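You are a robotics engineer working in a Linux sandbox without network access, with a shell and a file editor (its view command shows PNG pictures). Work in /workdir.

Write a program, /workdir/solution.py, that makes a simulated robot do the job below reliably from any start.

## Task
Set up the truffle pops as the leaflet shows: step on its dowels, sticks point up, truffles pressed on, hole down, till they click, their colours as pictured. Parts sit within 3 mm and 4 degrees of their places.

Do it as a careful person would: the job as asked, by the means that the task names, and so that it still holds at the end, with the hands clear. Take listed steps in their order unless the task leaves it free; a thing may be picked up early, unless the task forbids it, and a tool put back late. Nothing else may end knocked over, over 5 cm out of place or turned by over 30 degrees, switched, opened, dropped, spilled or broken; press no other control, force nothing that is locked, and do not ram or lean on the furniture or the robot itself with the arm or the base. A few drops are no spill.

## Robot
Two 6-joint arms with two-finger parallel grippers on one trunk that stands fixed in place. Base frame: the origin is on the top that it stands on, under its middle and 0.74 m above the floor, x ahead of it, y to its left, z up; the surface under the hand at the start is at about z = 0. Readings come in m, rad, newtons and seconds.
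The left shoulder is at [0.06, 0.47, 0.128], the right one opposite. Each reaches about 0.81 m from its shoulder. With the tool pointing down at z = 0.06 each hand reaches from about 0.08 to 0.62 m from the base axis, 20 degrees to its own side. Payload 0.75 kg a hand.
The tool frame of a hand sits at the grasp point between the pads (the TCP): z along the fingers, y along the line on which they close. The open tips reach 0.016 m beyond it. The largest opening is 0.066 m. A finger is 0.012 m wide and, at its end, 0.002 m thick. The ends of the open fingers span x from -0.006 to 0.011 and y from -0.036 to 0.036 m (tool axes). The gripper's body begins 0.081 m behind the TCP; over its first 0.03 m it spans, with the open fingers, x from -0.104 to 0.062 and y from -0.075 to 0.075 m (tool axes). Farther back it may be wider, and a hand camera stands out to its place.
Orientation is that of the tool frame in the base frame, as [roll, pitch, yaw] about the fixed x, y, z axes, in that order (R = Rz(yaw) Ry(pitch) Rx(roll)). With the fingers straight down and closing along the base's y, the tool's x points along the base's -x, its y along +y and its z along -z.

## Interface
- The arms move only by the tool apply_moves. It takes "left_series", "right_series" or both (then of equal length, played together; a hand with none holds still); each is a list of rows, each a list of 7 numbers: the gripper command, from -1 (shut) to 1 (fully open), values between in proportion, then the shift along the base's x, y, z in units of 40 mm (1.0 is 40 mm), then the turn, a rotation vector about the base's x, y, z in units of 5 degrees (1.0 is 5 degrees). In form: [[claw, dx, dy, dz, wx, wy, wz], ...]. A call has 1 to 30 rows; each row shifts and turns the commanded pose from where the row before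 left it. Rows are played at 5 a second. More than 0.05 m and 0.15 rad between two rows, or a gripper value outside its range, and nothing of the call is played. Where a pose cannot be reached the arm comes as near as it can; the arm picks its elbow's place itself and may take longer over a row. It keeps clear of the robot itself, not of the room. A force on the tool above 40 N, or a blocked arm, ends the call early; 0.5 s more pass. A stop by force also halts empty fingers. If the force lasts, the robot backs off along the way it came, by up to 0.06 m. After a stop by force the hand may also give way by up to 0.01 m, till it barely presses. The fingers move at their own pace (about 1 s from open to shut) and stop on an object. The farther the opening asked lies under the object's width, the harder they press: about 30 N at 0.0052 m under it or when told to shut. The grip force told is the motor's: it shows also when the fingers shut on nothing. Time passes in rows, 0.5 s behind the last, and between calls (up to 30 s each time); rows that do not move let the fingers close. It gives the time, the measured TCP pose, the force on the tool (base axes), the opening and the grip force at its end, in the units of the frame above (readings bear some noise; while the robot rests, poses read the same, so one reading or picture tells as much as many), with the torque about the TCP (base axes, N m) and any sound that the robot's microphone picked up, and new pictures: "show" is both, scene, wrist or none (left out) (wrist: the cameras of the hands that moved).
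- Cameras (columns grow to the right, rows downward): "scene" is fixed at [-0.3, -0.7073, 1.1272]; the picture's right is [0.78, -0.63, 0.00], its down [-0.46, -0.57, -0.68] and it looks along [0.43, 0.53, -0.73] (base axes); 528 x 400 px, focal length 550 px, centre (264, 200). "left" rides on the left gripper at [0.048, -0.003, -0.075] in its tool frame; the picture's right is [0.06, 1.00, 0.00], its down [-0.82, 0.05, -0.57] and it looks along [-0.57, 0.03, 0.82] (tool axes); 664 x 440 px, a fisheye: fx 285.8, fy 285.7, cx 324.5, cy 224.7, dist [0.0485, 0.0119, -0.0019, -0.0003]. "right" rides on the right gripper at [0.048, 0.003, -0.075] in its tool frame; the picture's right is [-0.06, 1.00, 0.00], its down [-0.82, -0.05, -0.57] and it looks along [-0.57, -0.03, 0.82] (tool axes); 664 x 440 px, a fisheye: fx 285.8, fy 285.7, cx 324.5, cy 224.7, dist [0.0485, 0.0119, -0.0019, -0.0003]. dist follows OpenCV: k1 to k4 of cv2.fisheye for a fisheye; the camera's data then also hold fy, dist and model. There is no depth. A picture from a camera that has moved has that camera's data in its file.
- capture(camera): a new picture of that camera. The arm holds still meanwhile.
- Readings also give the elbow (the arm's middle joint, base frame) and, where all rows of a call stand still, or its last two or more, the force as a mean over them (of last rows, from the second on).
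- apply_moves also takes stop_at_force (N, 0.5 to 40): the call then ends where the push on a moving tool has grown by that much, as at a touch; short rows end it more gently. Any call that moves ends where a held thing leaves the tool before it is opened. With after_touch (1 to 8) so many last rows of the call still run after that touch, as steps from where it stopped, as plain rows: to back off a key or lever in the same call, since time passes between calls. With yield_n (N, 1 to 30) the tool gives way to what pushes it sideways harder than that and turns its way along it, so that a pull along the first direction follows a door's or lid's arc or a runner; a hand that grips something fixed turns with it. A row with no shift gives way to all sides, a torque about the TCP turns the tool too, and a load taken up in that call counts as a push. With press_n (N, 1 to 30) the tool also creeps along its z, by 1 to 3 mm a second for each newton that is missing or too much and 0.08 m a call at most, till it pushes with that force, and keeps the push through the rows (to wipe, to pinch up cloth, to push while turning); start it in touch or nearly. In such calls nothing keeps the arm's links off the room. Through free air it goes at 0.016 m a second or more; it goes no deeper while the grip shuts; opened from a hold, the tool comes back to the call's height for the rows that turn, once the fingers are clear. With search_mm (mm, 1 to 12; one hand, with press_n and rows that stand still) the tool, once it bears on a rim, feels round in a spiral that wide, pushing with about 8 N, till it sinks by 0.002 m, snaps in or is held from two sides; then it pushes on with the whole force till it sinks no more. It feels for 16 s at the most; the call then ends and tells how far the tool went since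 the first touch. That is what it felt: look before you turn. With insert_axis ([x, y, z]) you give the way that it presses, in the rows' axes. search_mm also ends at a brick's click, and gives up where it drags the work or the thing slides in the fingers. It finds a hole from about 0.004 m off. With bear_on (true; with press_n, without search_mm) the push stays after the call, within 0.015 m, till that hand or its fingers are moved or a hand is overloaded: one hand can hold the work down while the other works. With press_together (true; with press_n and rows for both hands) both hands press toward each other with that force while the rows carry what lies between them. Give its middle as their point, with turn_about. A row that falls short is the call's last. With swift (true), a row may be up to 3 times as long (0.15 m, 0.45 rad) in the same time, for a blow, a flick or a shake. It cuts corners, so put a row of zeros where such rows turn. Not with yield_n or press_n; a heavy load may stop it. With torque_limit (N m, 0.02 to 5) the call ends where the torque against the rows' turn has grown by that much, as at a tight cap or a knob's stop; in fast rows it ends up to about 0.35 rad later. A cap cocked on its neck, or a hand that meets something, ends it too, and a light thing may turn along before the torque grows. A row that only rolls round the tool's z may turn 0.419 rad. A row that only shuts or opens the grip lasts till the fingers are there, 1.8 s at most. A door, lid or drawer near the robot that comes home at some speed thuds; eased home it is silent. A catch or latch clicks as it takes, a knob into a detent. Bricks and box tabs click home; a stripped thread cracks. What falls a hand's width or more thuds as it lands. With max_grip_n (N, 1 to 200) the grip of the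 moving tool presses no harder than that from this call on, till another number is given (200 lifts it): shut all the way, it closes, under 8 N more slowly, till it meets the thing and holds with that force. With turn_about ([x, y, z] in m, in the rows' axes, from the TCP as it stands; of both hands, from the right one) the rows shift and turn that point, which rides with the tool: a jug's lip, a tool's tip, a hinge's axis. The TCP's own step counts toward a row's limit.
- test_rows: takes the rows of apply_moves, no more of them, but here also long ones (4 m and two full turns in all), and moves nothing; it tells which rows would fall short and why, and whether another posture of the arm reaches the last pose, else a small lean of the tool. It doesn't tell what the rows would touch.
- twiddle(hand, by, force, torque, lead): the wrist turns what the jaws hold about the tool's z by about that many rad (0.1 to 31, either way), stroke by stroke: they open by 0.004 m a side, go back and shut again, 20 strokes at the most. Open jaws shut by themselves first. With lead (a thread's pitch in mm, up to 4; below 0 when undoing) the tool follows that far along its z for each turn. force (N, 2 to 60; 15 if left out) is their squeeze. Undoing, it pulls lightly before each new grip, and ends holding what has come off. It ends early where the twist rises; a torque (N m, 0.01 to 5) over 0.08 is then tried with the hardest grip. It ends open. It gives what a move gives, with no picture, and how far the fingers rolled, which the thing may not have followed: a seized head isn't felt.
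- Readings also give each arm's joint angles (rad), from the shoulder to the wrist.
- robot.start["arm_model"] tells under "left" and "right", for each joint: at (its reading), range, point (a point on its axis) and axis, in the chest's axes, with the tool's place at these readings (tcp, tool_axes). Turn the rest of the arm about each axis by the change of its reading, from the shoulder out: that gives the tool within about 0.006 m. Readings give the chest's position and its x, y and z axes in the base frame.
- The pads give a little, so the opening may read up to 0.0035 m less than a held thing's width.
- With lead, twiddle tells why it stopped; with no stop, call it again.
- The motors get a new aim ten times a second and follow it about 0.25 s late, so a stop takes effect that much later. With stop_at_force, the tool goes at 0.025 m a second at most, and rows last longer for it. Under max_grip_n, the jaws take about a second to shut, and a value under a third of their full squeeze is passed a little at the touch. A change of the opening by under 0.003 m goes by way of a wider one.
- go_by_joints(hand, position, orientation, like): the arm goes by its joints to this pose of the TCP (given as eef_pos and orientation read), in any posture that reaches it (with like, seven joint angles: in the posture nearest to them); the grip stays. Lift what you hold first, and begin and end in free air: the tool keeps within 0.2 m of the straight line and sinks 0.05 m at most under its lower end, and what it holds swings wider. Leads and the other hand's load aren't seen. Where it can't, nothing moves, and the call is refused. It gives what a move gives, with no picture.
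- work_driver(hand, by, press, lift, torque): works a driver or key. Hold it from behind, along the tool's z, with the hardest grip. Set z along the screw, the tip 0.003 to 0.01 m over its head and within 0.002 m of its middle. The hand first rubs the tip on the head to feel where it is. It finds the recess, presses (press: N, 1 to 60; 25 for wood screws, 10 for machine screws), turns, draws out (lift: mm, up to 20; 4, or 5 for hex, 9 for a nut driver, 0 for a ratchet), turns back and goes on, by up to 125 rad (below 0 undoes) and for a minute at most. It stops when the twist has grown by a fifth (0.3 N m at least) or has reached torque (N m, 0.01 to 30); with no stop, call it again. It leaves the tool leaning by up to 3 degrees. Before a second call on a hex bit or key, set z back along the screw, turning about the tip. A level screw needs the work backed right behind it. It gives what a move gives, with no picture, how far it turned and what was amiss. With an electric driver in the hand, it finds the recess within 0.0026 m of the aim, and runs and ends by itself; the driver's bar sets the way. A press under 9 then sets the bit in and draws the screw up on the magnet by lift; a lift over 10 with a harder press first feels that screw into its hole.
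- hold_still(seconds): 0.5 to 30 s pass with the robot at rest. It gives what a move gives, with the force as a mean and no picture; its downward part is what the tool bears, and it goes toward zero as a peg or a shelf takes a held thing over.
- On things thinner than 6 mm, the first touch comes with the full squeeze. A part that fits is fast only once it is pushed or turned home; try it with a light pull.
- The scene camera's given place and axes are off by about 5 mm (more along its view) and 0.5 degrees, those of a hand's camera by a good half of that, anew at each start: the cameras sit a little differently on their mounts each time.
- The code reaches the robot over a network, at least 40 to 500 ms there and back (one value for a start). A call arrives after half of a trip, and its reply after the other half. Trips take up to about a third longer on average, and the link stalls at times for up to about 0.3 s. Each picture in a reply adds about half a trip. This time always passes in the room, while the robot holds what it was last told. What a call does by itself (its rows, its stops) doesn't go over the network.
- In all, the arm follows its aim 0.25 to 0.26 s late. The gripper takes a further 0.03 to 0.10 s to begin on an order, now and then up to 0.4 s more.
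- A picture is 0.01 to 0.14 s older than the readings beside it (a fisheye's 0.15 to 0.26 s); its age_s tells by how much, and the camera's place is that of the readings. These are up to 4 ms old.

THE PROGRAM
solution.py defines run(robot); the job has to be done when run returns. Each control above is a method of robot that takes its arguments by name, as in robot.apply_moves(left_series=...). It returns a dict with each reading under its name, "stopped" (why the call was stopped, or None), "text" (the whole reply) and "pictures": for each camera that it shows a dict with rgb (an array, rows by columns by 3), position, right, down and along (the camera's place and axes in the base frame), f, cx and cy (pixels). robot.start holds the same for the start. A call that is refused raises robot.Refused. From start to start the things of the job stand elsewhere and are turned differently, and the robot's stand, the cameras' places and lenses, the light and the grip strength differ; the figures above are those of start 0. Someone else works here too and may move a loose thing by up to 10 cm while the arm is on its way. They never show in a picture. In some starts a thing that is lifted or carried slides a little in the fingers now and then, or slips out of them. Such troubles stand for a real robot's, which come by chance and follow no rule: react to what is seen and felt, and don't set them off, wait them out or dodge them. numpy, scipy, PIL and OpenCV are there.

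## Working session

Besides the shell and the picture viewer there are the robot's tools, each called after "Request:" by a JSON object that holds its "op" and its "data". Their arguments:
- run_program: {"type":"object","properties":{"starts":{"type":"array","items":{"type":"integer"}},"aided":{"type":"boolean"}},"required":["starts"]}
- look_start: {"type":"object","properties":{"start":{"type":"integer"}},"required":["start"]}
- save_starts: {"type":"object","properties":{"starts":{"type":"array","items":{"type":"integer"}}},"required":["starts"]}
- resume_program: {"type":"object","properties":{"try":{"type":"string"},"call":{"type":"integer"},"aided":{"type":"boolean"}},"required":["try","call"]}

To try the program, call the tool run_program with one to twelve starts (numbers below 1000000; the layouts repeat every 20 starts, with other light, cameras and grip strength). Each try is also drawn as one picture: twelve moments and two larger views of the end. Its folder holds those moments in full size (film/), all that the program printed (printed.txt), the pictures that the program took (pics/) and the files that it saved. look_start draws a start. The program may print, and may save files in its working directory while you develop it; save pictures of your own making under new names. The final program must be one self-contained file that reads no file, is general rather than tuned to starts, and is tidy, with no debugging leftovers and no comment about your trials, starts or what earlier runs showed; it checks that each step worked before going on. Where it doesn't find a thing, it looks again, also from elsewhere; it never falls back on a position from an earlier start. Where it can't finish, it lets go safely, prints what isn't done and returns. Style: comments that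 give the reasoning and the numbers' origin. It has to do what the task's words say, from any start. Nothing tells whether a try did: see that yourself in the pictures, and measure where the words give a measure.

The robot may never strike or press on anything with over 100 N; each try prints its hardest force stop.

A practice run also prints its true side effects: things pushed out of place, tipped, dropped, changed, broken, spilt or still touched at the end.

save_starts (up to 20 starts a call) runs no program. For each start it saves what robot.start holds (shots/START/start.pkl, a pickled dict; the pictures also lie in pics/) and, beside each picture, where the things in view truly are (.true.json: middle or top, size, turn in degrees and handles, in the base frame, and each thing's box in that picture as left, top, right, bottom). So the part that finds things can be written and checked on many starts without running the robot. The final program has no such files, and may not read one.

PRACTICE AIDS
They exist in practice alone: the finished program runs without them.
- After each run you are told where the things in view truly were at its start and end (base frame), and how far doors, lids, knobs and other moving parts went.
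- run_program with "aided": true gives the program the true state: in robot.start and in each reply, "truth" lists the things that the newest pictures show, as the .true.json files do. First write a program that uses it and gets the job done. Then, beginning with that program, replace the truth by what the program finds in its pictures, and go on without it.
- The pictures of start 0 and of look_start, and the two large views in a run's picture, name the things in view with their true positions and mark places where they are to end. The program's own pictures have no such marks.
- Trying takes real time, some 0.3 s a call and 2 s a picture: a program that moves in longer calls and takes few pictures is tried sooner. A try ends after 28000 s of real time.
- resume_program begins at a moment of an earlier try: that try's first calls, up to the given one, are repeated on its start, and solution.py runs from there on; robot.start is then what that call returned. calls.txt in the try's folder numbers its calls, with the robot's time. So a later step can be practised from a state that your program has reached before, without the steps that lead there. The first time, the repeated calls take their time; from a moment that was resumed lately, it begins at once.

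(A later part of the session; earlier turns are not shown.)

```bash
cd /workdir && cat src/90_job.py
```

```text
# ---------------------------------------------------------------------------
# The job, in the leaflet's order
# ---------------------------------------------------------------------------

# So many steps may pass without a part being fitted. A truffle that lies hole up may take twenty:
# it is turned bit by bit, rolls back a little each time, and is then passed to the other hand.
PATIENCE = 40
KNOCKS = 3  # stops by force after which something unseen must be in the way: the job is given up
TROUBLES = (Setback, ValueError, IndexError, cv2.error)  # the errors come from a picture that nothing fits
MEETING = np.array([0.32, 0.05, 0.26])  # where the left hand shows things to the right: above the pops
PINCH = UP * 0.0135  # where a lying stick crosses the fingers, whose tips rest beside it


class Job(Handling):
    def __init__(self, robot):
        super().__init__(robot)
        self.surveyed = self.swept = self.checked = False
        self.upset = self.stray = False  # after a setback; after a truffle has fallen
        self.pending = None  # the place whose truffle has been offered up, till it is heard to click
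        self.silent = set()  # places where no pressing brought that about
        self.idle, self.dice = 0, np.random.default_rng(0)  # idle: steps since a part was last fitted

    def best_of(self, plans, failure):
        """The plan with the highest merit, without that first item.

        While the job makes no headway, chance has a growing say, so that a bad plan isn't repeated.
        """
        doubt = min(0.0005 * self.idle, 0.012)
        best = max(plans, key=lambda plan: plan[0] + doubt * self.dice.random(), default=NO_WAY)
        if best[0] == -np.inf:
            raise Setback(failure)
        say('   merit', mm(best[0]))  #DEV
        return best[1:]

    @staticmethod
    def due(done):
        """The places that come next: the step's row is finished before the lower one."""
        missing = [place for place in range(len(PLACES)) if place not in done]
        return [place for place in missing if place // 4 == missing[0] // 4]

    # -- the step -------------------------------------------------------------

    def turn_for_step(self, arm, hold):
        return self.best_turn(arm, self.blocks["stand"] @ STEP_SEAT, hold, Load.OPENING["step"],
                              self.obstacles(but=["step", "stand"]), (0, np.pi))

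    def plan_step(self):
        """A grip near the middle, and deep if there is room beside the step.

        At the least depth a fingertip is thin enough for any gap between step and stand. From a
        hand that leans by more than 20 degrees, the camera hardly sees into the step's holes.
        """
        step, leans, plans = self.blocks["step"], (10, 0, 20, 30, 40, -15), []
        for higher, ignored in ((0, []), (0.006, []), (0.013, ["stand"])):
            obstacles = self.obstacles(but=["step", *ignored])
            for arm, lean, aside in itertools.product(self.arms, leans, np.linspace(-0.036, 0.036, 7)):
                hold = Load.hold("step", lean) @ pose([aside, 0, -higher])
                merit, spin = self.best_turn(arm, step, hold, Load.OPENING["step"], obstacles, (0, np.pi))
                merit -= 0.3 * abs(aside) + 160 * higher ** 2 + 0.001 * max(lean - 20, 0)
                plans.append((merit + self.turn_for_step(arm, hold)[0], arm, spin, hold))
        return self.best_of(plans, "no hand can bring the step to the stand")

    def fit_step(self):
        arm = self.carrier("step")
        if arm is None:
            arm, spin, hold = self.plan_step()

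            def follow():
                self.watch(arm, "step")
                self.belief.touched("step", 0.5)
                return self.blocks["step"]

            self.pick(arm, "step", self.blocks["step"], spin @ inv(hold), follow)
            del self.blocks["step"]
            self.lift(arm, 0.01)
        spin = self.turn_for_step(arm, arm.load.frame)[1]
        if spin is None or arm.load.tries == 2:
            self.put_back(arm)
            raise Setback("the step needs another grip")
        arm.load.tries += 1

        def seat():
            return self.blocks["stand"] @ STEP_SEAT @ spin

        self.hover(arm, seat, 0.07)
        arm.go(raised(seat(), DOWEL_HEIGHT + 0.02) @ inv(arm.load.frame), pace=0.012)
        if not self.push_home(arm, seat, DOWEL_HEIGHT, 0.003):
            raise Setback("the step doesn't go right down")
        self.let_go(arm)
        self.step_on = True
        self.belief.touched("stand", 2)
        self.watch(arm, "stand")

    # -- the sticks -----------------------------------------------------------

    def turn_for_stick(self, arm, hole, hold):
        return self.best_turn(arm, self.socket(*hole), hold, Load.OPENING["stick"],
                              self.obstacles(but=[hole]), toll=self.poor_view(arm, hole[0]))

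    def plan_stick(self):
        """Which hand takes which stick, and for which place; those far from the holder first.

        Where no hand reaches both the holder and a place, a stick is moved on to it from
        another hole of its row. A straight arm or a steep lean, which aim less well, come last.
        """
        holder = self.blocks["holder"][:3, 3]
        feeder = min(self.arms, key=lambda arm: norm(holder - arm.chain.shoulder))

        def far(place):
            return norm(self.pop(place)[:3, 3] - feeder.chain.shoulder)

        places = sorted(self.due(self.filled["stand"]), key=far, reverse=True)
        slots = [("holder", slot) for slot in sorted(self.filled["holder"])]
        rounds = ((5, 15, 25, 35), 0.003), ((-8, 5, 15, 25, 35, 43, 50), -np.inf)
        for (leans, least), place, moving_on in itertools.product(rounds, places, (False, True)):
            sources = slots
            if moving_on:
                sources = [("stand", p) for p in self.filled["stand"] if p // 4 == place // 4 and far(p) < far(place)]
            plans = []
            for arm, lean in itertools.product(self.arms, leans):
                hold = Load.hold("stick", lean)
                planting = self.turn_for_stick(arm, ("stand", place), hold)[0]
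                for source in sources[:2] + sources[2:][-2:] if planting > least else ():
                    merit, spin = self.turn_for_stick(arm, source, hold)
                    if merit > least - 0.008:  # taking needs less precision
                        plans.append((merit + planting, arm, source, spin @ inv(hold), place))
            if plans:
                return self.best_of(plans, "")
        raise Setback("no stick can be brought to the stand")

    def take_stick(self):
        arm, (name, index), way, place = self.plan_stick()
        say('STICK', arm.hand, name, index, '->', place, 'lean', round(angle(way[:3, 2], -UP) / DEG))  #DEV

        def follow():
            self.watch(arm, name)
            say('     socket', tr('stick', carry(self.socket(name, index), UP * .05)))  #DEV
            return self.socket(name, index)

        try:
            self.pick(arm, "stick", self.socket(name, index), way, follow)
        finally:
            if arm.opening < Load.WIDTH["stick"][1]:  # it is taken, or it wasn't there
                self.filled[name].discard(index)
        # The fingers have drawn it into the plane between them; its point shows how it leans there.
        foot, along = arm.load.frame[:3, 3] * [1, 0, 1], arm.load.frame[:3, 2] * [1, 0, 1]
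        guess = inv(arm.mount) @ pose(foot, axes_along(unit(along)))
        ranges = (0.05, 20), (0.012, 3), (0, 0)
        arm.load.frame = arm.mount @ Stick(arm.view, guess, DEPTH[name] / 2, ranges, DEPTH[name], shaded=True).pose
        say('   leans', (turn_of((inv(arm.mount @ guess) @ arm.load.frame)[:3, :3]) / DEG).round(1), tl(arm))  #DEV
        self.lift(arm, DEPTH[name] + 0.004)
        self.belief.touched(name)
        return arm, [place]

    def take_fallen(self):
        """Pinch a fallen stick crosswise with the very fingertips, and swing it into line."""
        def rolled(tool):  # one fingertip would stay too high
            return np.inf if abs(tool[2, 1]) > 0.45 else 0.08 * tool[2, 1] ** 2

        frame, self.fallen, plans = self.fallen, None, []
        for arm in self.arms:
            planting, goal = max((self.turn_for_stick(arm, ("stand", place), Load.hold("stick", lean))[0], lean)
                                 for place in self.due(self.filled["stand"]) for lean in (15, 25, 35))
            for lean, height in itertools.product((90, 79, 101, -90, -79, -101), (0.069, 0.064)):
                hold = pose(PINCH) @ inv(pose(UP * height, tool_axes(0, lean * DEG)))
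                merit, spin = self.best_turn(arm, frame, hold, Load.OPENING["stick"], self.obstacles(),
                                             np.arange(0, 360, 12) * DEG, rolled)
                plans.append((merit + planting + 0.1 * height + 0.002 * np.sign(lean), arm, spin, hold, goal))
        arm, spin, hold, goal = self.best_of(plans, "no hand can take the fallen stick")
        tool = frame @ spin @ inv(hold)
        say('FALLEN', arm.hand, mm(tool[:3, 3]), tool[2, :3], hold[:3, 2], goal)  #DEV
        self.park(self.other(arm))
        arm.set_grip(Load.OPENING["stick"])
        self.travel(arm, raised(tool, 0.04))
        for trust in (0.85, 0.5):
            arm.come_down(raised(tool, 0.008), trust)
        arm.sink(0.012)  # its height is known to 3 mm, so the tips go on till they rest beside it
        say('   down', mm(arm.tool[:3, 3] - tool[:3, 3]), arm.force)  #DEV
        arm.set_grip(Load.SQUEEZE["stick"], look=True)
        say('   pinched', arm.opening, arm.force)  #DEV
        if not Load("stick", hold).fills(arm.opening):
            raise Setback(f"the {arm.hand} hand missed the fallen stick")
        arm.load = Load("stick", hold)
        self.lift(arm, 0.02)
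        self.swing_stick(arm, goal * DEG)

    def swing_stick(self, arm, goal):
        """The other hand's shut fingers push the foot round till the stick leans by `goal`."""
        other, side, load = self.other(arm), arm.side, arm.load
        lean = np.arctan2(-load.frame[0, 2], -load.frame[2, 2])
        self.park(other)
        other.set_grip(0.002)
        self.travel(arm, pose(MEETING * [1, side, 1], turn(-X * side * 45 * DEG) @ tool_axes(0, 0)))
        # They bear on it 50 mm from the pinch, 10 mm from their tips, where they are 14 mm thick.
        axes, bearing = tool_axes(side * 90 * DEG, 55 * DEG), np.array([np.sign(lean) * 0.0095, 0, 0.05])
        arc = [pose(carry(arm.tool, PINCH + turn(Y * by) @ bearing), axes) @ pose(-UP * 0.006)
               for by in np.linspace(lean + np.sign(lean) * 12 * DEG, goal, 12)]
        back = pose(-UP * 0.06)
        self.travel(other, arc[0] @ back @ back)
        other.go(arc[0] @ back, arc[0], pace=0.012)
        other.go(*arc[1:], pace=0.004)
        other.go(arc[-3], arc[-3] @ back @ back, pace=0.012)
        other.set_grip(WIDEST, look=True)
        arm.look()
        # The other hand's camera tells from the side how it leans, its own then where it lies.
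        load.frame = pose(PINCH, turn(Y * (goal - lean))) @ pose(-PINCH) @ load.frame
        say('   swung', tl(arm))  #DEV
        for eye, ranges, shift in ((other, ((0.24, 24), (0, 0), (0.012, 8)), (0.009, 9)),
                                   (arm, ((0, 0), (0, 0), (0.003, 3)), (0.004, 16))):
            seen = inv(eye.camera) @ arm.tool
            note('swung', eye.view, T0=seen @ load.frame, seen=seen)  #DEV
            load.frame = inv(seen) @ Stick(eye.view, seen @ load.frame, 0.04, ranges, 0, eye is arm, shift).pose
            say('   swung', tl(arm), round(angle((arm.tool @ load.frame)[:3, 2], UP) / DEG, 1))  #DEV
        self.check_load(arm)
        say('   swung', tl(arm), round(angle((arm.tool @ load.frame)[:3, 2], UP) / DEG, 1))  #DEV

    def plant_stick(self):
        if self.fallen is not None:
            self.take_fallen()
        arm, places = self.carrier("stick"), self.due(self.filled["stand"])
        if arm is None:
            arm, places = self.take_stick()
        plans = [(*self.turn_for_stick(arm, ("stand", place), arm.load.frame), place) for place in places]
        spin, place = self.best_of(plans, "the stick can't be brought to a hole")

        def seat():
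            return self.socket("stand", place) @ spin

        self.hover(arm, seat, DEPTH["stand"] + 0.05)
        arm.go(raised(seat(), DEPTH["stand"] + 0.015) @ inv(arm.load.frame), pace=0.012)
        # Seen from its end, a stick's height errs by up to 6 mm. Once in its hole it drops the rest
        # of the way itself; if it were drawn out cocked, it would lift the step.
        self.push_home(arm, seat, DEPTH["stand"], 0.006)
        self.filled["stand"].add(place)
        self.let_go(arm)
        self.belief.touched("stand")
        self.watch(arm, "stand")
        self.point_of(arm, place)

    def point_of(self, arm, place):
        """How far the point of a stick, which leans in its loose hole, is off its place."""
        socket = inv(arm.view.frame) @ self.socket("stand", place)
        stick = Stick(arm.view, socket, DEPTH["stand"] / 2, ((0.07, 20), (0.07, 20), (0, 0)), DEPTH["stand"])
        offset = carry(inv(socket) @ stick.pose, UP * STICK_LENGTH) - UP * STICK_LENGTH
        say('   point', place, mm(offset), round(stick.sides, 2), round(stick.point, 2), tr('stick', carry(arm.view.frame @ stick.pose, UP * .05))); note('point', arm.view, T=stick.pose, T0=socket)  #DEV
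        if stick.sides < 0.12:
            if np.any(angle(arm.view.holes(), carry(socket, UP * DEPTH["stand"])) < DEG):  # the hole is empty
                self.filled["stand"].discard(place)
            raise Setback(f"no stick is seen upright at place {place + 1}")
        return offset

    # -- the truffles ---------------------------------------------------------

    def turn_for_pop(self, arm, place, hold):
        """The hand may lean so far only as its camera still sees the point from the side."""
        hole = -hold[:3, 2]
        if angle(hole, UP) > 34 * DEG or hole[0] < -0.1:
            return NO_WAY
        return self.best_turn(arm, self.pop(place), hold, Load.OPENING["truffle"],
                              self.obstacles(but=[("stand", place), ("pop", place)]), toll=self.poor_view(arm, "stand"))

    def handiness(self, arm, place):
        """The merit that this arm has at a place with a well-gripped truffle."""
        return max(self.turn_for_pop(arm, place, Load.hold("truffle", lean))[0] for lean in (12, 28))

    def least_merit(self, arm, place):
        """Below this, a truffle is better passed to the other hand, which has it clearly easier."""
        return min(0, self.handiness(self.other(arm), place) - 0.008)

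    @staticmethod
    def downward(hole, lean=None):
        """A tool direction that can face the board: at this lean, or the nearest to a held truffle's hole."""
        lean = np.clip(np.arctan2(hole[0], hole[2]), -36 * DEG, 46 * DEG) if lean is None else lean * DEG
< truncated lines 276-391 >
...ening, plans = Load.OPENING["truffle"], []
        for i in np.argsort(-comfort):
            rest = pose(SPOTS[i] + UP * 0.015)
            if len(plans) > 40 or room[i] < 0.04:
                continue
            taking = self.best_turn(taker, rest, Load.hold("truffle", 20), opening, obstacles)[0]
            for lean in (None, -20, -5, 10, 25, 38) if taking > -np.inf else ():
                hold = pose(arm.load.frame[:3, 3], axes_along(-self.downward(hole, lean)))
                merit, spin = self.best_turn(arm, rest, hold, opening, obstacles)
                if spin is not None:
                    merit += taking + comfort[i] - 0.05 * angle(hole, -hold[:3, 2])
                    plans.append((merit, rest @ spin @ inv(hold) @ arm.load.frame))
        return self.best_of(plans, "there is no room to lay the truffle down")[0]

    def lay_down(self, arm, place=None):
        """Lay a held truffle down with its hole as low as can be, to be gripped anew."""
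        rest, load = self.plan_rest(arm, place), arm.load
        say('LAY', mm(rest[:3, 3]), 'tilt', round(angle(rest[:3, 2], UP) / DEG))  #DEV
        self.park(self.other(arm))
        self.travel(arm, raised(rest, 0.05) @ inv(load.frame), look=True)
        self.check_load(arm)
        self.set_down(arm, rest)

    def set_down(self, arm, rest):
        """Lower a truffle till it sinks no more, be it on tray, board or counter, and let go."""
        load = arm.load
        tool = rest @ inv(load.frame)
        tips_first = rest[2, 3] - 0.015 - lowest(tool, hand_boxes(arm.opening))  # if it sits deep in the fingers
        tool = raised(tool, max(tips_first, 0))
        arm.go(raised(tool, 0.018), pace=0.012)
        arm.sink(0.008, look=False)
        stalls = 0
        for _ in range(10):
            before = arm.reading[2, 3]
            arm.sink(0.004, look=False)
            stalls = stalls + 1 if before - arm.reading[2, 3] < 0.0015 else 0
            if stalls >= (1 if arm.tool[2, 3] < tool[2, 3] + 0.008 else 2):  # higher up, one may be mere friction
                break
        lying = arm.tool @ load.frame
        say('   laid', mm(lying[:3, 3]), arm.force, tl(arm))  #DEV
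        hole = -UP if angle(lying[:3, 2], UP) < 22 * DEG else -lying[:3, 2]  # it tips onto the hole's rim
        self.truffles.append(Truffle(lying[:3, 3], load.flavour, hole))
        self.truffles[-1].misses = -1  # it is the one to go on with
        self.let_go(arm)
        say('   lies', tr('truffle', lying[:3, 3]))  #DEV

    def press(self, arm, place, spin):
        """Set the held truffle on the point of a stick and press it home."""
        def seat(offset=(0, 0, 0)):
            return self.pop(place) @ pose(offset) @ spin

        load, facing = arm.load, arm.load.frame[:3, 2]
        self.hover(arm, seat, 0.06)
        point = self.point_of(arm, place)
        if load.skin is None or angle(facing, load.frame[:3, 2]) > 4 * DEG:
            return  # it has turned on the way, so the hand needs a new plan
        arm.go(raised(seat(point), 0.03) @ inv(load.frame), pace=0.012)
        self.pending = place
        arm.clicked = self.other(arm).clicked = False
        self.thread(arm, lambda: seat(point), TRUFFLE_RADIUS)
        self.click_home(arm, place)

    def impaled(self, arm):
        """Whether the held truffle is well down its stick.

        It then stays there if it is let go, but might take the stick along if it were lifted.
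        """
        off = inv(self.pop(self.pending)) @ arm.tool @ arm.load.frame
        return arm.clicked or -0.004 < off[2, 3] < 0.009 * off[2, 2] and norm(off[:3, 3]) < 0.013

    def click_home(self, arm, place):
        """Push the truffle down its stick till it clicks, and let go.

        Most click under a light push, once they are square on the stick. If one doesn't, the
        fingers let it find its own way there and take hold afresh; then the pushes add up to 16 N.
        """
        def seat():
            return self.pop(place)

        for newtons, afresh in ((1.5, False), (3, True), (4, True), (4, False), (4, False), (4, False)):
            off = inv(seat()) @ arm.tool @ arm.load.frame
            height, cocked = off[2, 3], angle(off[:3, 2], UP) > 10 * DEG
            balk(self, arm, newtons)  #DEV
            if not self.impaled(arm) and (cocked or newtons > 3 or height < 0):
                raise Setback("the truffle doesn't go down its stick")
            if not arm.clicked and self.impaled(arm) and (cocked or afresh):
                self.loosen(arm)
                height = self.height_over(arm, seat, 0)
            if arm.clicked:
                break
            arm.sink(max(height, 0), newtons)
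            self.height_over(arm, seat, 0)
        self.topped.add(place)
        self.let_go(arm)
        if arm.clicked:
            self.pending = None
            self.silent.discard(place)
        self.belief.touched("stand")
        self.watch(arm, "stand")
        say('   POP', place, tr('truffle', self.pop(place)[:3, 3]))  #DEV

    def loosen(self, arm):
        """Open the fingers round a truffle that is on its stick, and take hold where it comes to rest."""
        load, grip = arm.load, UP * Load.GRIP["truffle"][1]
        load.skin = None
        arm.ease()
        arm.set_grip(arm.opening + 0.008, look=True)
        for _ in range(2):
            miss = (arm.mount @ self.held_truffle(arm.view, load, inv(arm.mount) @ load.frame))[:3, 3] - grip
            say('   LOOSE', mm(miss))  #DEV
            load.frame = pose(grip, axes_along(arm.tool[2, :3]))
            if norm(miss[[0, 2]]) < 0.003:
                break
            arm.go(arm.tool @ pose(miss), pace=0.003, look=True, free=False)
        arm.set_grip(Load.SQUEEZE["truffle"], look=True)

    def press_again(self):
        """A truffle has left the fingers over its stick. If it sits there unclicked, grip and press it."""
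        place = self.pending
        if not self.seen_topped({place}):
            self.topped.discard(place)
            self.pending, self.stray = None, True
            raise Setback(f"the truffle isn't on the stick at place {place + 1}")
        hopeless = place in self.topped and self.idle > 5
        self.topped.add(place)
        if any(arm.clicked for arm in self.arms):
            self.pending = None
        elif hopeless:
            self.silent.add(place)
            self.pending = None
        else:
            holds = [Load.hold("truffle", lean) for lean in (5, 12, 20, 28)]
            plans = [(*self.turn_for_pop(arm, place, hold), arm, hold) for arm in self.arms for hold in holds]
            spin, arm, hold = self.best_of(plans, f"no hand reaches place {place + 1}")
            truffle = Truffle(self.pop(place)[:3, 3], self.flavours[place])
            way = pose(axes=self.pop(place)[:3, :3]) @ spin @ inv(hold)
            say('AGAIN', arm.hand, place)  #DEV
            self.pick(arm, "truffle", pose(truffle.middle), way, lambda: self.follow_truffle(arm, truffle))
            arm.load.flavour = truffle.flavour
            self.height_over(arm, lambda: self.pop(place), 0)
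            self.click_home(arm, place)

    def top_stick(self):
        self.topped.discard(self.pending)  # if a place is still pending, its truffle is back in the hand
        arm, self.pending = self.carrier("truffle"), None
        place = max(self.due(self.topped), key=lambda place: self.pop(place)[1, 3])
        if arm is None:
            self.take_truffle(place)
            return
        merit, spin = self.turn_for_pop(arm, place, arm.load.frame) if arm.load.skin or self.find_hole(arm) else NO_WAY
        if merit + 0.003 <= self.least_merit(arm, place) or arm.load.flavour != self.flavours[place]:
            self.lay_down(arm, place)
        else:
            self.press(arm, place, spin)

    # -- from start to end ------------------------------------------------------

    def seen_topped(self, places):
        """Those of these places on whose stick a truffle of the right flavour is seen."""
        def stands(view, place):
            ball = Ball.best(view, carry(inv(view.frame), self.pop(place)[:3, 3]), 20)
            # The holes' play lets a pop lean by 4 mm, and its size tells its height to about 5.
            near = norm(carry(view.frame, ball.middle) - self.pop(place)[:3, 3]) < 0.014
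            say('     stands', place, round(ball.cover, 2), ball.flavour, mm(carry(view.frame, ball.middle) - self.pop(place)[:3, 3]))  #DEV
            return ball.cover > 0.3 and ball.flavour == self.flavours[place] and near

        unseen = places
        for swing, place in itertools.product((0, 50), (5, 2, 0, 7, 1, 6, 3, 4)):
            if place in unseen:
                arm = self.free_arm(self.pop(place)[:3, 3])
                self.peer(arm, self.pop(place)[:3, 3], 0.16, swing=swing)
                self.watch(arm, "stand")
                unseen = {other for other in unseen if not stands(arm.view, other)}
        return places - unseen

    def inspect(self):
        """Look at every pop once more; a place that has no truffle after all is done again."""
        self.topped = self.seen_topped(self.topped)
        self.checked = not self.due(self.topped)

    def draw_back(self, arm):
        """Raise a hand clear of the work, from wherever a setback has left it."""
        arm.ease()
        if arm.load and not arm.load.fills(arm.opening):
            print(f"The {arm.load.kind} has slipped out of the {arm.hand} hand.")
            self.stray |= arm.load.kind == "truffle" and self.pending is None
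            arm.load = None
        if arm is self.carrier("truffle") and self.pending is not None and self.impaled(arm):
            arm.load = None
        if arm.load is None and arm.asked in Load.SQUEEZE.values():
            arm.set_grip(arm.opening + 0.014)
        if arm.tool[2, 3] < 0.19:
            arm.go(raised(arm.tool, 0.03), pace=0.005, free=False)
            arm.go(self.lifted(arm, arm.tool, 0.21), pace=0.02)

    def recover(self):
        """After a setback: get the hands clear and look afresh at what is still needed."""
        for arm in self.arms:
            self.draw_back(arm)
        if self.surveyed:
            self.locate("stand")
            if not self.step_on and not self.carrier("step"):
                self.locate("step")
            elif self.filled["holder"]:
                self.locate("holder")
        if sum(map(len, self.filled.values())) < len(PLACES) and not self.carrier("stick"):
            self.locate_stick()
        if self.stray:
            self.search(lambda: len(self.truffles) + len(self.topped) >= len(PLACES))
        self.upset = self.stray = False

    def advance(self):
        if self.upset:
            self.recover()
        elif not self.surveyed:
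            self.survey()
            self.surveyed = True
            say('SURVEY', self.flavours, self.panel, len(self.truffles), self.flat.sum(), tr('stand', self.blocks['stand'][:3, 3]))  #DEV
        elif not self.step_on:
            self.fit_step()
        elif self.due(self.filled["stand"]) and self.carrier("truffle"):
            self.lay_down(self.carrier("truffle"))
        elif self.due(self.filled["stand"]):
            self.plant_stick()
        elif not self.swept:  # now that the step and the sticks hide less of the bench
            self.search(lambda: False)
            self.swept = True
        elif self.pending is not None and not self.carrier("truffle"):
            self.press_again()
        elif self.due(self.topped) or self.pending is not None:
            self.top_stick()
        else:
            self.inspect()

    def undone(self):
        """What is still to do, in words."""
        words = [] if self.step_on else ["the step isn't on its dowels"]
        for part, done in (("stick", self.filled["stand"]), ("truffle", self.topped)):
            words += [f"place {place + 1} has no {part}" for place in range(len(PLACES)) if place not in done]
        return words + ([] if self.checked else ["the pops aren't checked"])

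    def put_back(self, arm):
        """Put a step where it lay, or as near as there is room, and a stick into the holder."""
        load, obstacles = arm.load, self.obstacles()
        if load.kind == "stick":
            rests = [(0, self.socket("holder", slot)) for slot in set(range(len(SLOTS))) - self.filled["holder"]]
        else:
            rests = []
            for shift in grid((0.06, 4), (0.06, 4), (0, 0)):
                gap = clearance(pose(shift) @ load.origin, block_bounds(SIZE["step"])[None], obstacles)
                rests.append((3 * min(gap, 0.005) - 0.3 * norm(shift), pose(shift) @ load.origin))
        plans = []
        for fitness, rest in rests:
            merit, spin = self.best_turn(arm, rest, load.frame, Load.OPENING[load.kind], obstacles,
                                         ALL_ROUND if load.kind == "stick" else [0])
            plans.append((merit + fitness, rest, spin))
        rest, spin = self.best_of(plans, f"there is nowhere to put the {load.kind}")
        tool = rest @ spin @ inv(load.frame)
        self.park(self.other(arm))
        self.travel(arm, raised(tool, 0.04), look=True)
        if load.kind == "stick":
            self.watch(arm, "holder")
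        for trust in (0.85, 0.5):
            arm.come_down(raised(tool, 0.03), trust)
        arm.sink(0.032)
        if load.kind == "step":
            self.belief.place("step", rest)
        self.let_go(arm)

    def finish(self):
        """Leave both hands empty, open and clear of the work."""
        for arm in sorted(self.arms, key=lambda arm: arm.tool[2, 3]):
            self.draw_back(arm)
        for arm in self.arms:
            if arm.load and arm.load.kind == "truffle":
                self.lay_down(arm)
            elif arm.load:
                self.put_back(arm)
            self.park(arm)


def run(robot):
    robot = begin(robot)  #DEV
    job = Job(robot)
    job = resumed(job)  #DEV
    least = len(job.undone())
    while job.undone() and job.idle < PATIENCE and sum(arm.knocks for arm in job.arms) < KNOCKS:
        if ckpt(job): break  #DEV
        try:
            job.advance()
        except TROUBLES as setback:
            print(f"Setback: {setback}.")
            say('SETBACK', setback, '' if isinstance(setback, Setback) else 'BUG ' + traceback.format_exc())  #DEV
            job.upset = True
        least, job.idle = (len(job.undone()), 0) if len(job.undone()) < least else (least, job.idle + 1)
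    for _ in range(3):
        try:
            job.finish()
            break
        except TROUBLES as setback:
            print(f"Setback: {setback}.")
    flaws = job.undone() + [f"the truffle at place {place + 1} didn't click" for place in sorted(job.silent)]
    print("Not done: " + "; ".join(flaws) + "." if flaws else "The truffle pops are set up.")
    say('END', job.checked, job.filled, job.topped, 'cpu', time.process_time())  #DEV
```

```bash
cd /workdir && sed -n 274,394p src/90_job.py; cat src/80_handling.py
```

```text
        """A tool direction that can face the board: at this lean, or the nearest to a held truffle's hole."""
        lean = np.clip(np.arctan2(hole[0], hole[2]), -36 * DEG, 46 * DEG) if lean is None else lean * DEG
        return unit(np.array([np.sin(lean), np.clip(hole[1], -0.2, 0.2), np.cos(lean)]))

    def plan_truffle(self, truffle, place, rims):
        """The grip that brings a truffle on its stick at once, or else rights it furthest."""
        def on_rims(tool):  # fingers that shut across the rim would drag the tray along
            along, across = np.abs(np.array([tool[:3, 1], np.cross(tool[:3, 1], UP)]) @ rims.T)
            return 0.005 * np.sqrt(np.sum((0.013 < along) & (along < 0.033) & (across < 0.012)))

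        obstacles, groups = self.obstacles(but=[truffle]), [ALL_ROUND]
        if 30 * DEG < angle(truffle.hole, -UP) < 160 * DEG:  # then each turn leads to another hold
            groups = heading(truffle.hole) + ALL_ROUND[:, None]
        lying, plans = pose(truffle.middle), []
        least = {arm: self.least_merit(arm, place) for arm in self.arms}
        for arm, lean, turns in itertools.product(self.arms, (-36, -25, -10, 5, 12, 20, 28, 38, 46), groups):
            hold = Load.hold("truffle", lean)
            merit, spin = self.best_turn(arm, lying, hold, Load.OPENING["truffle"], obstacles, turns, on_rims)
            if spin is not None:
                way = spin @ inv(hold)
                hole = way[:3, :3].T @ truffle.hole
                onward = self.turn_for_pop(arm, place, pose(hold[:3, 3], axes_along(-hole)))[0]
                if onward <= least[arm]:  # to be laid down; with its hole at 20 degrees, it can be carried farthest
                    onward = -0.05 - 0.03 * angle(hole, self.downward(hole))
                    onward -= 0.008 * angle(hole, self.downward(hole, 20))
                plans.append((merit + onward, arm, way))
        return self.best_of(plans, f"no hand can take the {truffle.flavour} truffle")

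    def find_truffle(self, place):
        """A loose truffle of the place's flavour, looked for all over the bench if none is known."""
        def fitting(misses=1):
            return [t for t in self.truffles if t.flavour == self.flavours[place] and t.misses <= misses]

        if not fitting():
            self.search(fitting)
        if not fitting(np.inf):
            raise Setback(f"no {self.flavours[place]} truffle is to be seen")
        return min(fitting(np.inf), key=lambda truffle: (truffle.misses, -truffle.middle[1]))

    def forget(self, truffle):
        self.truffles = [other for other in self.truffles if other is not truffle]

    def follow_truffle(self, arm, truffle, cover=0.3):
        """A truffle's pose anew, from the arm's newest picture; `cover` of its outline must show."""
        ball = Ball.best(arm.view, carry(inv(arm.view.frame), truffle.middle), 25)
        if ball.cover < cover or ball.flavour != truffle.flavour:
            self.forget(truffle)
            raise Setback(f"the {truffle.flavour} truffle isn't where it was")
        truffle.middle, hole = carry(arm.view.frame, ball.middle), ball.hole(arm.view)
        if hole is not None:
            truffle.hole = arm.view.frame[:3, :3] @ hole
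        say('     ball', mm(truffle.middle), round(norm(ball.middle), 3), round(ball.cover, 2), 'dark', round(ball.darkness, 2), 'tilt', round(angle(truffle.hole, -UP) / DEG), tr('truffle', truffle.middle))  #DEV
        return pose(truffle.middle)

    def take_truffle(self, place):
        truffle = self.find_truffle(place)
        truffle.misses += 1
        arm = self.free_arm(truffle.middle)
        self.peer(arm, truffle.middle, 0.18, swing=self.dice.uniform(-1, 1) * min(8 * self.idle, 35))
        self.note_truffles(arm.view)
        self.follow_truffle(arm, truffle, cover=0.5)  # no finger hides it yet
        note('rims', arm.view, middle=truffle.middle, rims=find_rims(arm.view, truffle.middle))  #DEV
        arm, way = self.plan_truffle(truffle, place, find_rims(arm.view, truffle.middle))
        say('TRUFFLE', arm.hand, truffle.flavour, '->', place, 'lean', round(np.arctan2(-way[2, 0], -way[2, 2]) / DEG))  #DEV
        self.pick(arm, "truffle", pose(truffle.middle), way, lambda: self.follow_truffle(arm, truffle))
        self.forget(truffle)
        arm.load.frame[:3, :3] = axes_along(arm.tool[:3, :3].T @ -truffle.hole)
        arm.load.flavour = truffle.flavour
        arm.load.origin = arm.tool @ arm.load.frame
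        self.lift(arm, 0.01)
        if arm.load.frame[2, 3] > 0.010:  # it has slid to the fingertips: better grip it anew
            self.set_down(arm, arm.load.origin)

    def find_hole(self, arm):
        """Show the held truffle to the other hand's camera: its underside, then its flanks.

        The hands meet midway between the shoulders, above the finished pops. If the hole
        doesn't show, a finger covers it. Gives whether it was seen.
        """
        other, side, load = self.other(arm), arm.side, arm.load
        meeting, axes = MEETING * [1, side, 1], tool_axes(side * 90 * DEG, 55 * DEG)
        outlook = pose(meeting + [0, -0.165 * side, -0.035] - axes @ other.mount[:3, 3], axes)
        self.park(other)
        other.set_grip(WIDEST)
        for lean, spin in ((70, 0), (25, 0), (25, 180)):
            shown = pose(meeting, tool_axes(-side * 85 * DEG, lean * DEG)) @ spun(spin * DEG)
            if lean == 70:
                self.travel(arm, shown)
                self.travel(other, outlook, look=True)
            else:
                arm.go(*arm.chain.swing(arm.tool, shown)[1:])
                other.look()
            arm.look()
            self.check_load(arm)
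            for eye in (other, arm):
                ball = Ball.best(eye.view, (inv(eye.camera) @ arm.tool @ load.frame)[:3, 3], 30)
                hole = ball.hole(eye.view) if ball.cover > 0.4 else None
                say('   hole', eye.hand, spin, round(ball.cover, 2), getattr(ball, 'darkness', None), tl(arm)); note('hole', eye.view, middle=(arm.tool @ load.frame)[:3, 3])  #DEV
                if hole is not None:
                    hole = (inv(arm.tool) @ eye.camera)[:3, :3] @ hole
                    say('   hole off', (turn_of(turn_between(-load.frame[:3, 2], hole)) / DEG).round(1), 'tilt', round(angle(arm.tool[:3, :3] @ hole, -UP) / DEG))  #DEV
                    hole = spoil(hole)  #DEV
                    load.frame[:3, :3] = axes_along(-hole)
                    load.skin = Skin(arm.view, inv(arm.mount) @ load.frame)
                    return True
        load.frame[:3, :3] = axes_along(Y * np.copysign(1, load.frame[1, 2]))
        return False

    def plan_rest(self, arm, place):
        """A flat free spot for a held truffle, handy for the arm that is to take it from there."""
        hole, obstacles = -arm.load.frame[:3, 2], self.obstacles()
        taker = arm
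        if place is not None and angle(hole, self.downward(hole)) < 20 * DEG:
            taker = max(self.arms, key=lambda arm: self.handiness(arm, place))
        room = KDTree(obstacles[:, :2]).query(SPOTS[:, :2])[0]
        awkward = np.abs(norm(SPOTS - taker.chain.shoulder, axis=1) - 0.4) + 0.3 * np.abs(SPOTS[:, 1])
        comfort = 2 * self.flat + 0.3 * np.minimum(room, 0.08) - 0.05 * awkward
        opening, plans = Load.OPENING["truffle"], []
        for i in np.argsort(-comfort):
            rest = pose(SPOTS[i] + UP * 0.015)
            if len(plans) > 40 or room[i] < 0.04:


# ---------------------------------------------------------------------------
# Taking things up and fitting them, by eye
# ---------------------------------------------------------------------------


class Handling(Bench):
    def watch(self, arm, name):
        """Follow a block in the arm's newest picture; it may have been nudged meanwhile."""
        if not self.sight(arm, name):
            self.belief.touched(name, 3)
            if not self.sight(arm, name):
                raise Setback(f"the {name} isn't where it was")

    def check_load(self, arm, buried=0.0):
        """Measure in the newest picture how the load sits in the fingers: it may have slid."""
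        load = arm.load
        if not load.fills(arm.opening):
            raise Setback(f"the {arm.hand} hand has no proper hold of the {load.kind}")
        frame = inv(arm.mount) @ load.frame
        if load.kind == "step":
            frame = held_step(arm.view, frame)
        elif load.kind == "stick":
            swing = (0, 0) if buried else (0.25, 30)
            for ranges in ((swing, (0, 0), (0.02, 20)), ((0.012, 3), (0.012, 3), (0.0015, 3))):
                pivot = carry(inv(arm.mount @ frame), UP * Load.GRIP["stick"][1])[2]
                frame = Stick(arm.view, frame, pivot, ranges, buried, shaded=True).pose
        else:
            frame = self.held_truffle(arm.view, load, frame)
        d = nudge_of(inv(load.frame) @ arm.mount @ frame)  #DEV
        if norm(d[:3]) > .0012 or norm(d[3:]) > .02: say('   load moved', mm(d[:3]), (d[3:] / DEG).round(1)); note('load', arm.view, kind=load.kind, T=frame, T0=inv(arm.mount) @ load.frame)  #DEV
        load.frame = arm.mount @ frame

    @staticmethod
    def held_truffle(view, load, frame):
        """Its pose anew. Flecks at rest outweigh its outline, which wood behind it may blur."""
        axes = load.skin and load.skin.axes_in(Skin(view, frame))
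        if axes is not None and norm(turn_of(axes @ frame[:3, :3].T)) < 2.5 * DEG:
            return frame
        ball = Ball.best(view, frame[:3, 3], 45)
        if ball.cover < 0.3:
            raise Setback("the truffle isn't to be seen in the fingers")
        axes = load.skin and load.skin.axes_in(Skin(view, pose(ball.middle)))
        if load.skin: say('      skin', round(load.skin.match, 2))  #DEV
        if axes is None and angle(ball.middle, frame[:3, 3]) > DEG:
            load.skin = None
        return pose(ball.middle, frame[:3, :3] if axes is None else axes)

    def pick(self, arm, kind, frame, way, follow):
        """Grip a thing that has the pose `frame`, with the tool at `frame @ way`.

        `follow()` gives the thing's pose anew from the newest picture.
        """
        self.park(self.other(arm))
        arm.set_grip(Load.OPENING[kind])
        self.travel(arm, raised(frame @ way, 0.06), look=True)
        frame = follow()
        arm.go(raised(frame @ way, 0.04), raised(frame @ way, 0.01), pace=0.012, look=True)
        frame = follow()
        for _ in range(3):
            arm.go(frame @ way, pace=0.006, look=True, free=False)
            frame = follow()
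            miss = inv(arm.tool) @ frame @ way
            if np.all(np.abs(miss[:3, 3]) < [0.002, 0.0015, 0.0025]):
                break
        arm.set_grip(Load.SQUEEZE[kind], look=True)
        say('   grip', kind, 'tries', _ + 1, 'miss', mm(miss[:3, 3]), 'opening', arm.opening)  #DEV
        if not Load(kind, frame).fills(arm.opening):
            raise Setback(f"the {arm.hand} hand missed the {kind}")
        frame = follow()
        arm.load = Load(kind, inv(arm.tool) @ frame)
        arm.load.origin = frame

    def lift(self, arm, slowly):
        """Raise the load, slowly over the way that it is still in its hole."""
        start = arm.tool
        arm.go(raised(start, slowly), pace=0.005, free=False)
        arm.go(self.lifted(arm, start, start[2, 3] + 0.06), pace=0.015, look=True)
        if arm.load.kind != "stick":  # which doesn't show against the wooden holder
            self.check_load(arm)

    def hover(self, arm, seat, height):
        """Bring the load over the pose `seat()` on the stand, and see that all is as it was."""
        self.park(self.other(arm))
        target = raised(seat(), height) @ inv(arm.load.frame)
        self.travel(arm, self.lifted(arm, target, 0), look=True)
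        self.belief.touched("stand", 0.5)
        self.watch(arm, "stand")
        self.check_load(arm)

    def height_over(self, arm, seat, buried):
        """After a move in touch with the stand: how far the load still is above its seat."""
        self.belief.touched("stand")
        self.watch(arm, "stand")
        self.check_load(arm, buried)
        d = nudge_of(inv(seat()) @ arm.tool @ arm.load.frame); say('   over', mm(d[:3]), (d[3:] / DEG).round(1), arm.force, tl(arm))  #DEV
        return (inv(seat()) @ arm.tool @ arm.load.frame)[2, 3]

    def thread(self, arm, seat, entry):
        """Lower the load till hole and peg have engaged; they meet `entry` above `seat()`.

        The chamfers catch it from about 1 mm off. Further goes vary the aim, mostly ahead and
        back, which one camera judges least well. Gives the way that is left to the seat.
        """
        facing, skin = arm.load.frame[:3, 2], arm.load.skin
        for ahead, aside in ((0, 0), (0, 0), (1.5, 0), (-1.5, 0), (0, 1.5), (0, -1.5), (3, 0), (-3, 0)):
            shift = pose(turn(UP * heading(-arm.tool[:3, 0])) @ [ahead, aside, 6] / 1000)
            for trust, tolerance in zip((0.85, 0.6, 0.5, 0.5, 0.5, 0.5), np.geomspace(0.0005, 0.0015, 6)):
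                turned = angle(facing, arm.load.frame[:3, 2]) > 8 * DEG  # the hand's room was checked for less
                if turned or arm.load.skin is not skin:
                    raise Setback(f"the {arm.load.kind} has turned in the fingers")
                arm.come_down(shift @ seat() @ pose(UP * entry) @ inv(arm.load.frame), trust)
                self.watch(arm, "stand")
                self.check_load(arm)
                miss = (arm.tool @ arm.load.frame)[:3, 3] - carry(shift @ seat(), UP * entry)
                say('     settle', mm(miss))  #DEV
                if norm(miss[:2]) < tolerance:
                    break
            note('thread', arm.view, kind=arm.load.kind, T=arm.tool @ arm.load.frame, seat=seat())  #DEV
            arm.sink(0.014 + max(miss[2], -0.01))
            height = self.height_over(arm, seat, entry)
            if entry - 0.004 < height < entry - 0.0015:  # it is in the chamfer
                arm.sink(0, newtons=2)
                height = self.height_over(arm, seat, entry)
            if height < entry - 0.004:
                return height
            say('   MISSED', arm.load.kind, ahead, aside)  #DEV
            arm.go(raised(arm.tool, 0.01), pace=0.004, look=True, free=False)
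            self.belief.touched("stand")
            self.check_load(arm)
        raise Setback(f"the {arm.load.kind} doesn't engage")

    def push_home(self, arm, seat, entry, tolerance):
        """Thread the load and lower it, with 4 N at most: a stick slides at 5. Is it seen seated?"""
        height = self.thread(arm, seat, entry)
        for newtons in (1, 2.5, 4):
            arm.sink(max(height, 0), newtons)
            height = self.height_over(arm, seat, entry)
            if height < tolerance:
                return True
            arm.go(raised(seat(), height) @ inv(arm.load.frame), pace=0.003, free=False)  # it may be cocked
        return False

    def let_go(self, arm):
        """Open without jerking the load, rise clear of it and take a picture."""
        kind, arm.load = arm.load.kind, None
        arm.ease()
        arm.set_grip(Load.OPENING[kind])
        start = arm.tool
        arm.go(raised(start, 0.035), self.lifted(arm, start, start[2, 3] + 0.06), pace=0.012, look=True)
```

```bash
cd /workdir && cat t_pt.py; ls runs | sed 's/_start.*//' | sort | uniq -c | tail -20; grep -n "def flavour_of" -A25 src/*.py
```

```text
from nv import *
import glob,re
def arr(s):return [np.array(x.split(),float) for x in re.findall(r'\[([-\d. e]+)\]',s)]
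R=[]
for d in sorted(glob.glob('runs/02[157]_*')+glob.glob('runs/034_*')):
    N={int(n['id'][:4]):n for n in notes(d[5:]) if n['tag']=='point'}
    L=open(d+'/log.txt').read().splitlines();on=False
    for i,l in enumerate(L):
        on|='TRUFFLE' in l
        if on and ' point ' in l:
            n=N[int(arr(l)[0][0])];eye=inv(n['T0'])[:3,3];away=-unit(eye*[1,1,0]);off=arr(l)[1]
            roll=0;over=None;lost=False
            for m in L[i+1:i+60]:
                if 'settle' in m:roll=0;lost=False
                if 'skin' in m:lost=float(m.split()[-1])<.3
                if 'load moved' in m:roll=arr(m)[2][1]
                if ' over ' in m:over=arr(m)[1];break
                if ' point ' in m or 'SETBACK' in m:break
            if over is not None:R.append([int(d.split('start')[1]),int(n['id'][:4]),off@away,off@np.cross(UP,away),roll,lost,over[2],angle(eye-UP*.1,UP)/DEG])
R=np.array(R);np.save('pt.npy',R);np.set_printoptions(precision=1,suppress=True,linewidth=150)
print(len(R),'along',np.percentile(R[:,2],[1,5,25,50,75,95,99]),'aside',np.percentile(R[:,3],[1,5,25,50,75,95,99]))
for lo,hi in((-9,-2),(-2,-1),(-1,0),(0,1),(1,2),(2,3),(3,9)):
    s=R[(R[:,2]>=lo)&(R[:,2]<hi)];print(lo,hi,len(s),'roll',s[:,4].mean().round(1),'height',np.median(s[:,6]),'stuck',(s[:,6]>11).sum())
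print(R[(np.abs(R[:,4])>6)|(R[:,5]>0)|(R[:,6]>12.3)])
      3 009
      4 010
      1 011
      2 012
      8 013
      1 014
     12 015
      6 016
     12 017
      1 018
     12 019
      1 020
     12 021
      1 022
      1 023
      1 024
     12 025
     12 027
     12 028
     12 034
src/40_shapes.py:217:def flavour_of(rgb):
src/40_shapes.py-218-    """Name a colour by where its green lies between its red and blue, whatever the light."""
src/40_shapes.py-219-    red, green, blue = rgb
src/40_shapes.py-220-    hue = (red - green) / max(red - blue, 1.0)
src/40_shapes.py-221-    return "almond" if hue < 0.56 else "cocoa" if hue < 1.02 else "raspberry"
src/40_shapes.py-222-
src/40_shapes.py-223-
src/40_shapes.py-224-class Ball:
src/40_shapes.py-225-    """A truffle's outline fitted near a guess (camera frame): its middle, cover and flavour."""
src/40_shapes.py-226-
src/40_shapes.py-227-    def __init__(self, view, guess, reach):
src/40_shapes.py-228-        rays, inward = view.edges("warm")
src/40_shapes.py-229-        way, radius = unit(guess), np.arcsin(min(0.9, TRUFFLE_RADIUS / norm(guess)))
src/40_shapes.py-230-        near = angle(rays, way) < radius + 2 * reach / view.focal[0]
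src/40_shapes.py-231-        rays, inward = rays[near], inward[near]
src/40_shapes.py-232-        self.middle, self.cover, self.support, self.flavour = guess, 0.0, 0, None
src/40_shapes.py-233-        for gate in np.geomspace(reach, 0.8 + 5 * radius, 7) / view.focal[0]:
src/40_shapes.py-234-            toward = unit(way - rays * (rays @ way)[:, None])
src/40_shapes.py-235-            miss = angle(rays, way) - radius
src/40_shapes.py-236-            good = (np.abs(miss) < gate) & (np.sum(toward * inward, axis=1) > 0.85)
src/40_shapes.py-237-            if good.sum() < 10:
src/40_shapes.py-238-                return
src/40_shapes.py-239-            slope = np.c_[toward, -np.ones(len(rays))][good]
src/40_shapes.py-240-            change = np.linalg.solve(slope.T @ slope + np.diag([0.1, 0.1, 0.1, 2.0])
src/40_shapes.py-241-                                     + 1e3 * np.outer(np.r_[way, 0], np.r_[way, 0]), -slope.T @ miss[good])
src/40_shapes.py-242-            way, radius = unit(way + change[:3]), max(radius + change[3], 0.005)
```

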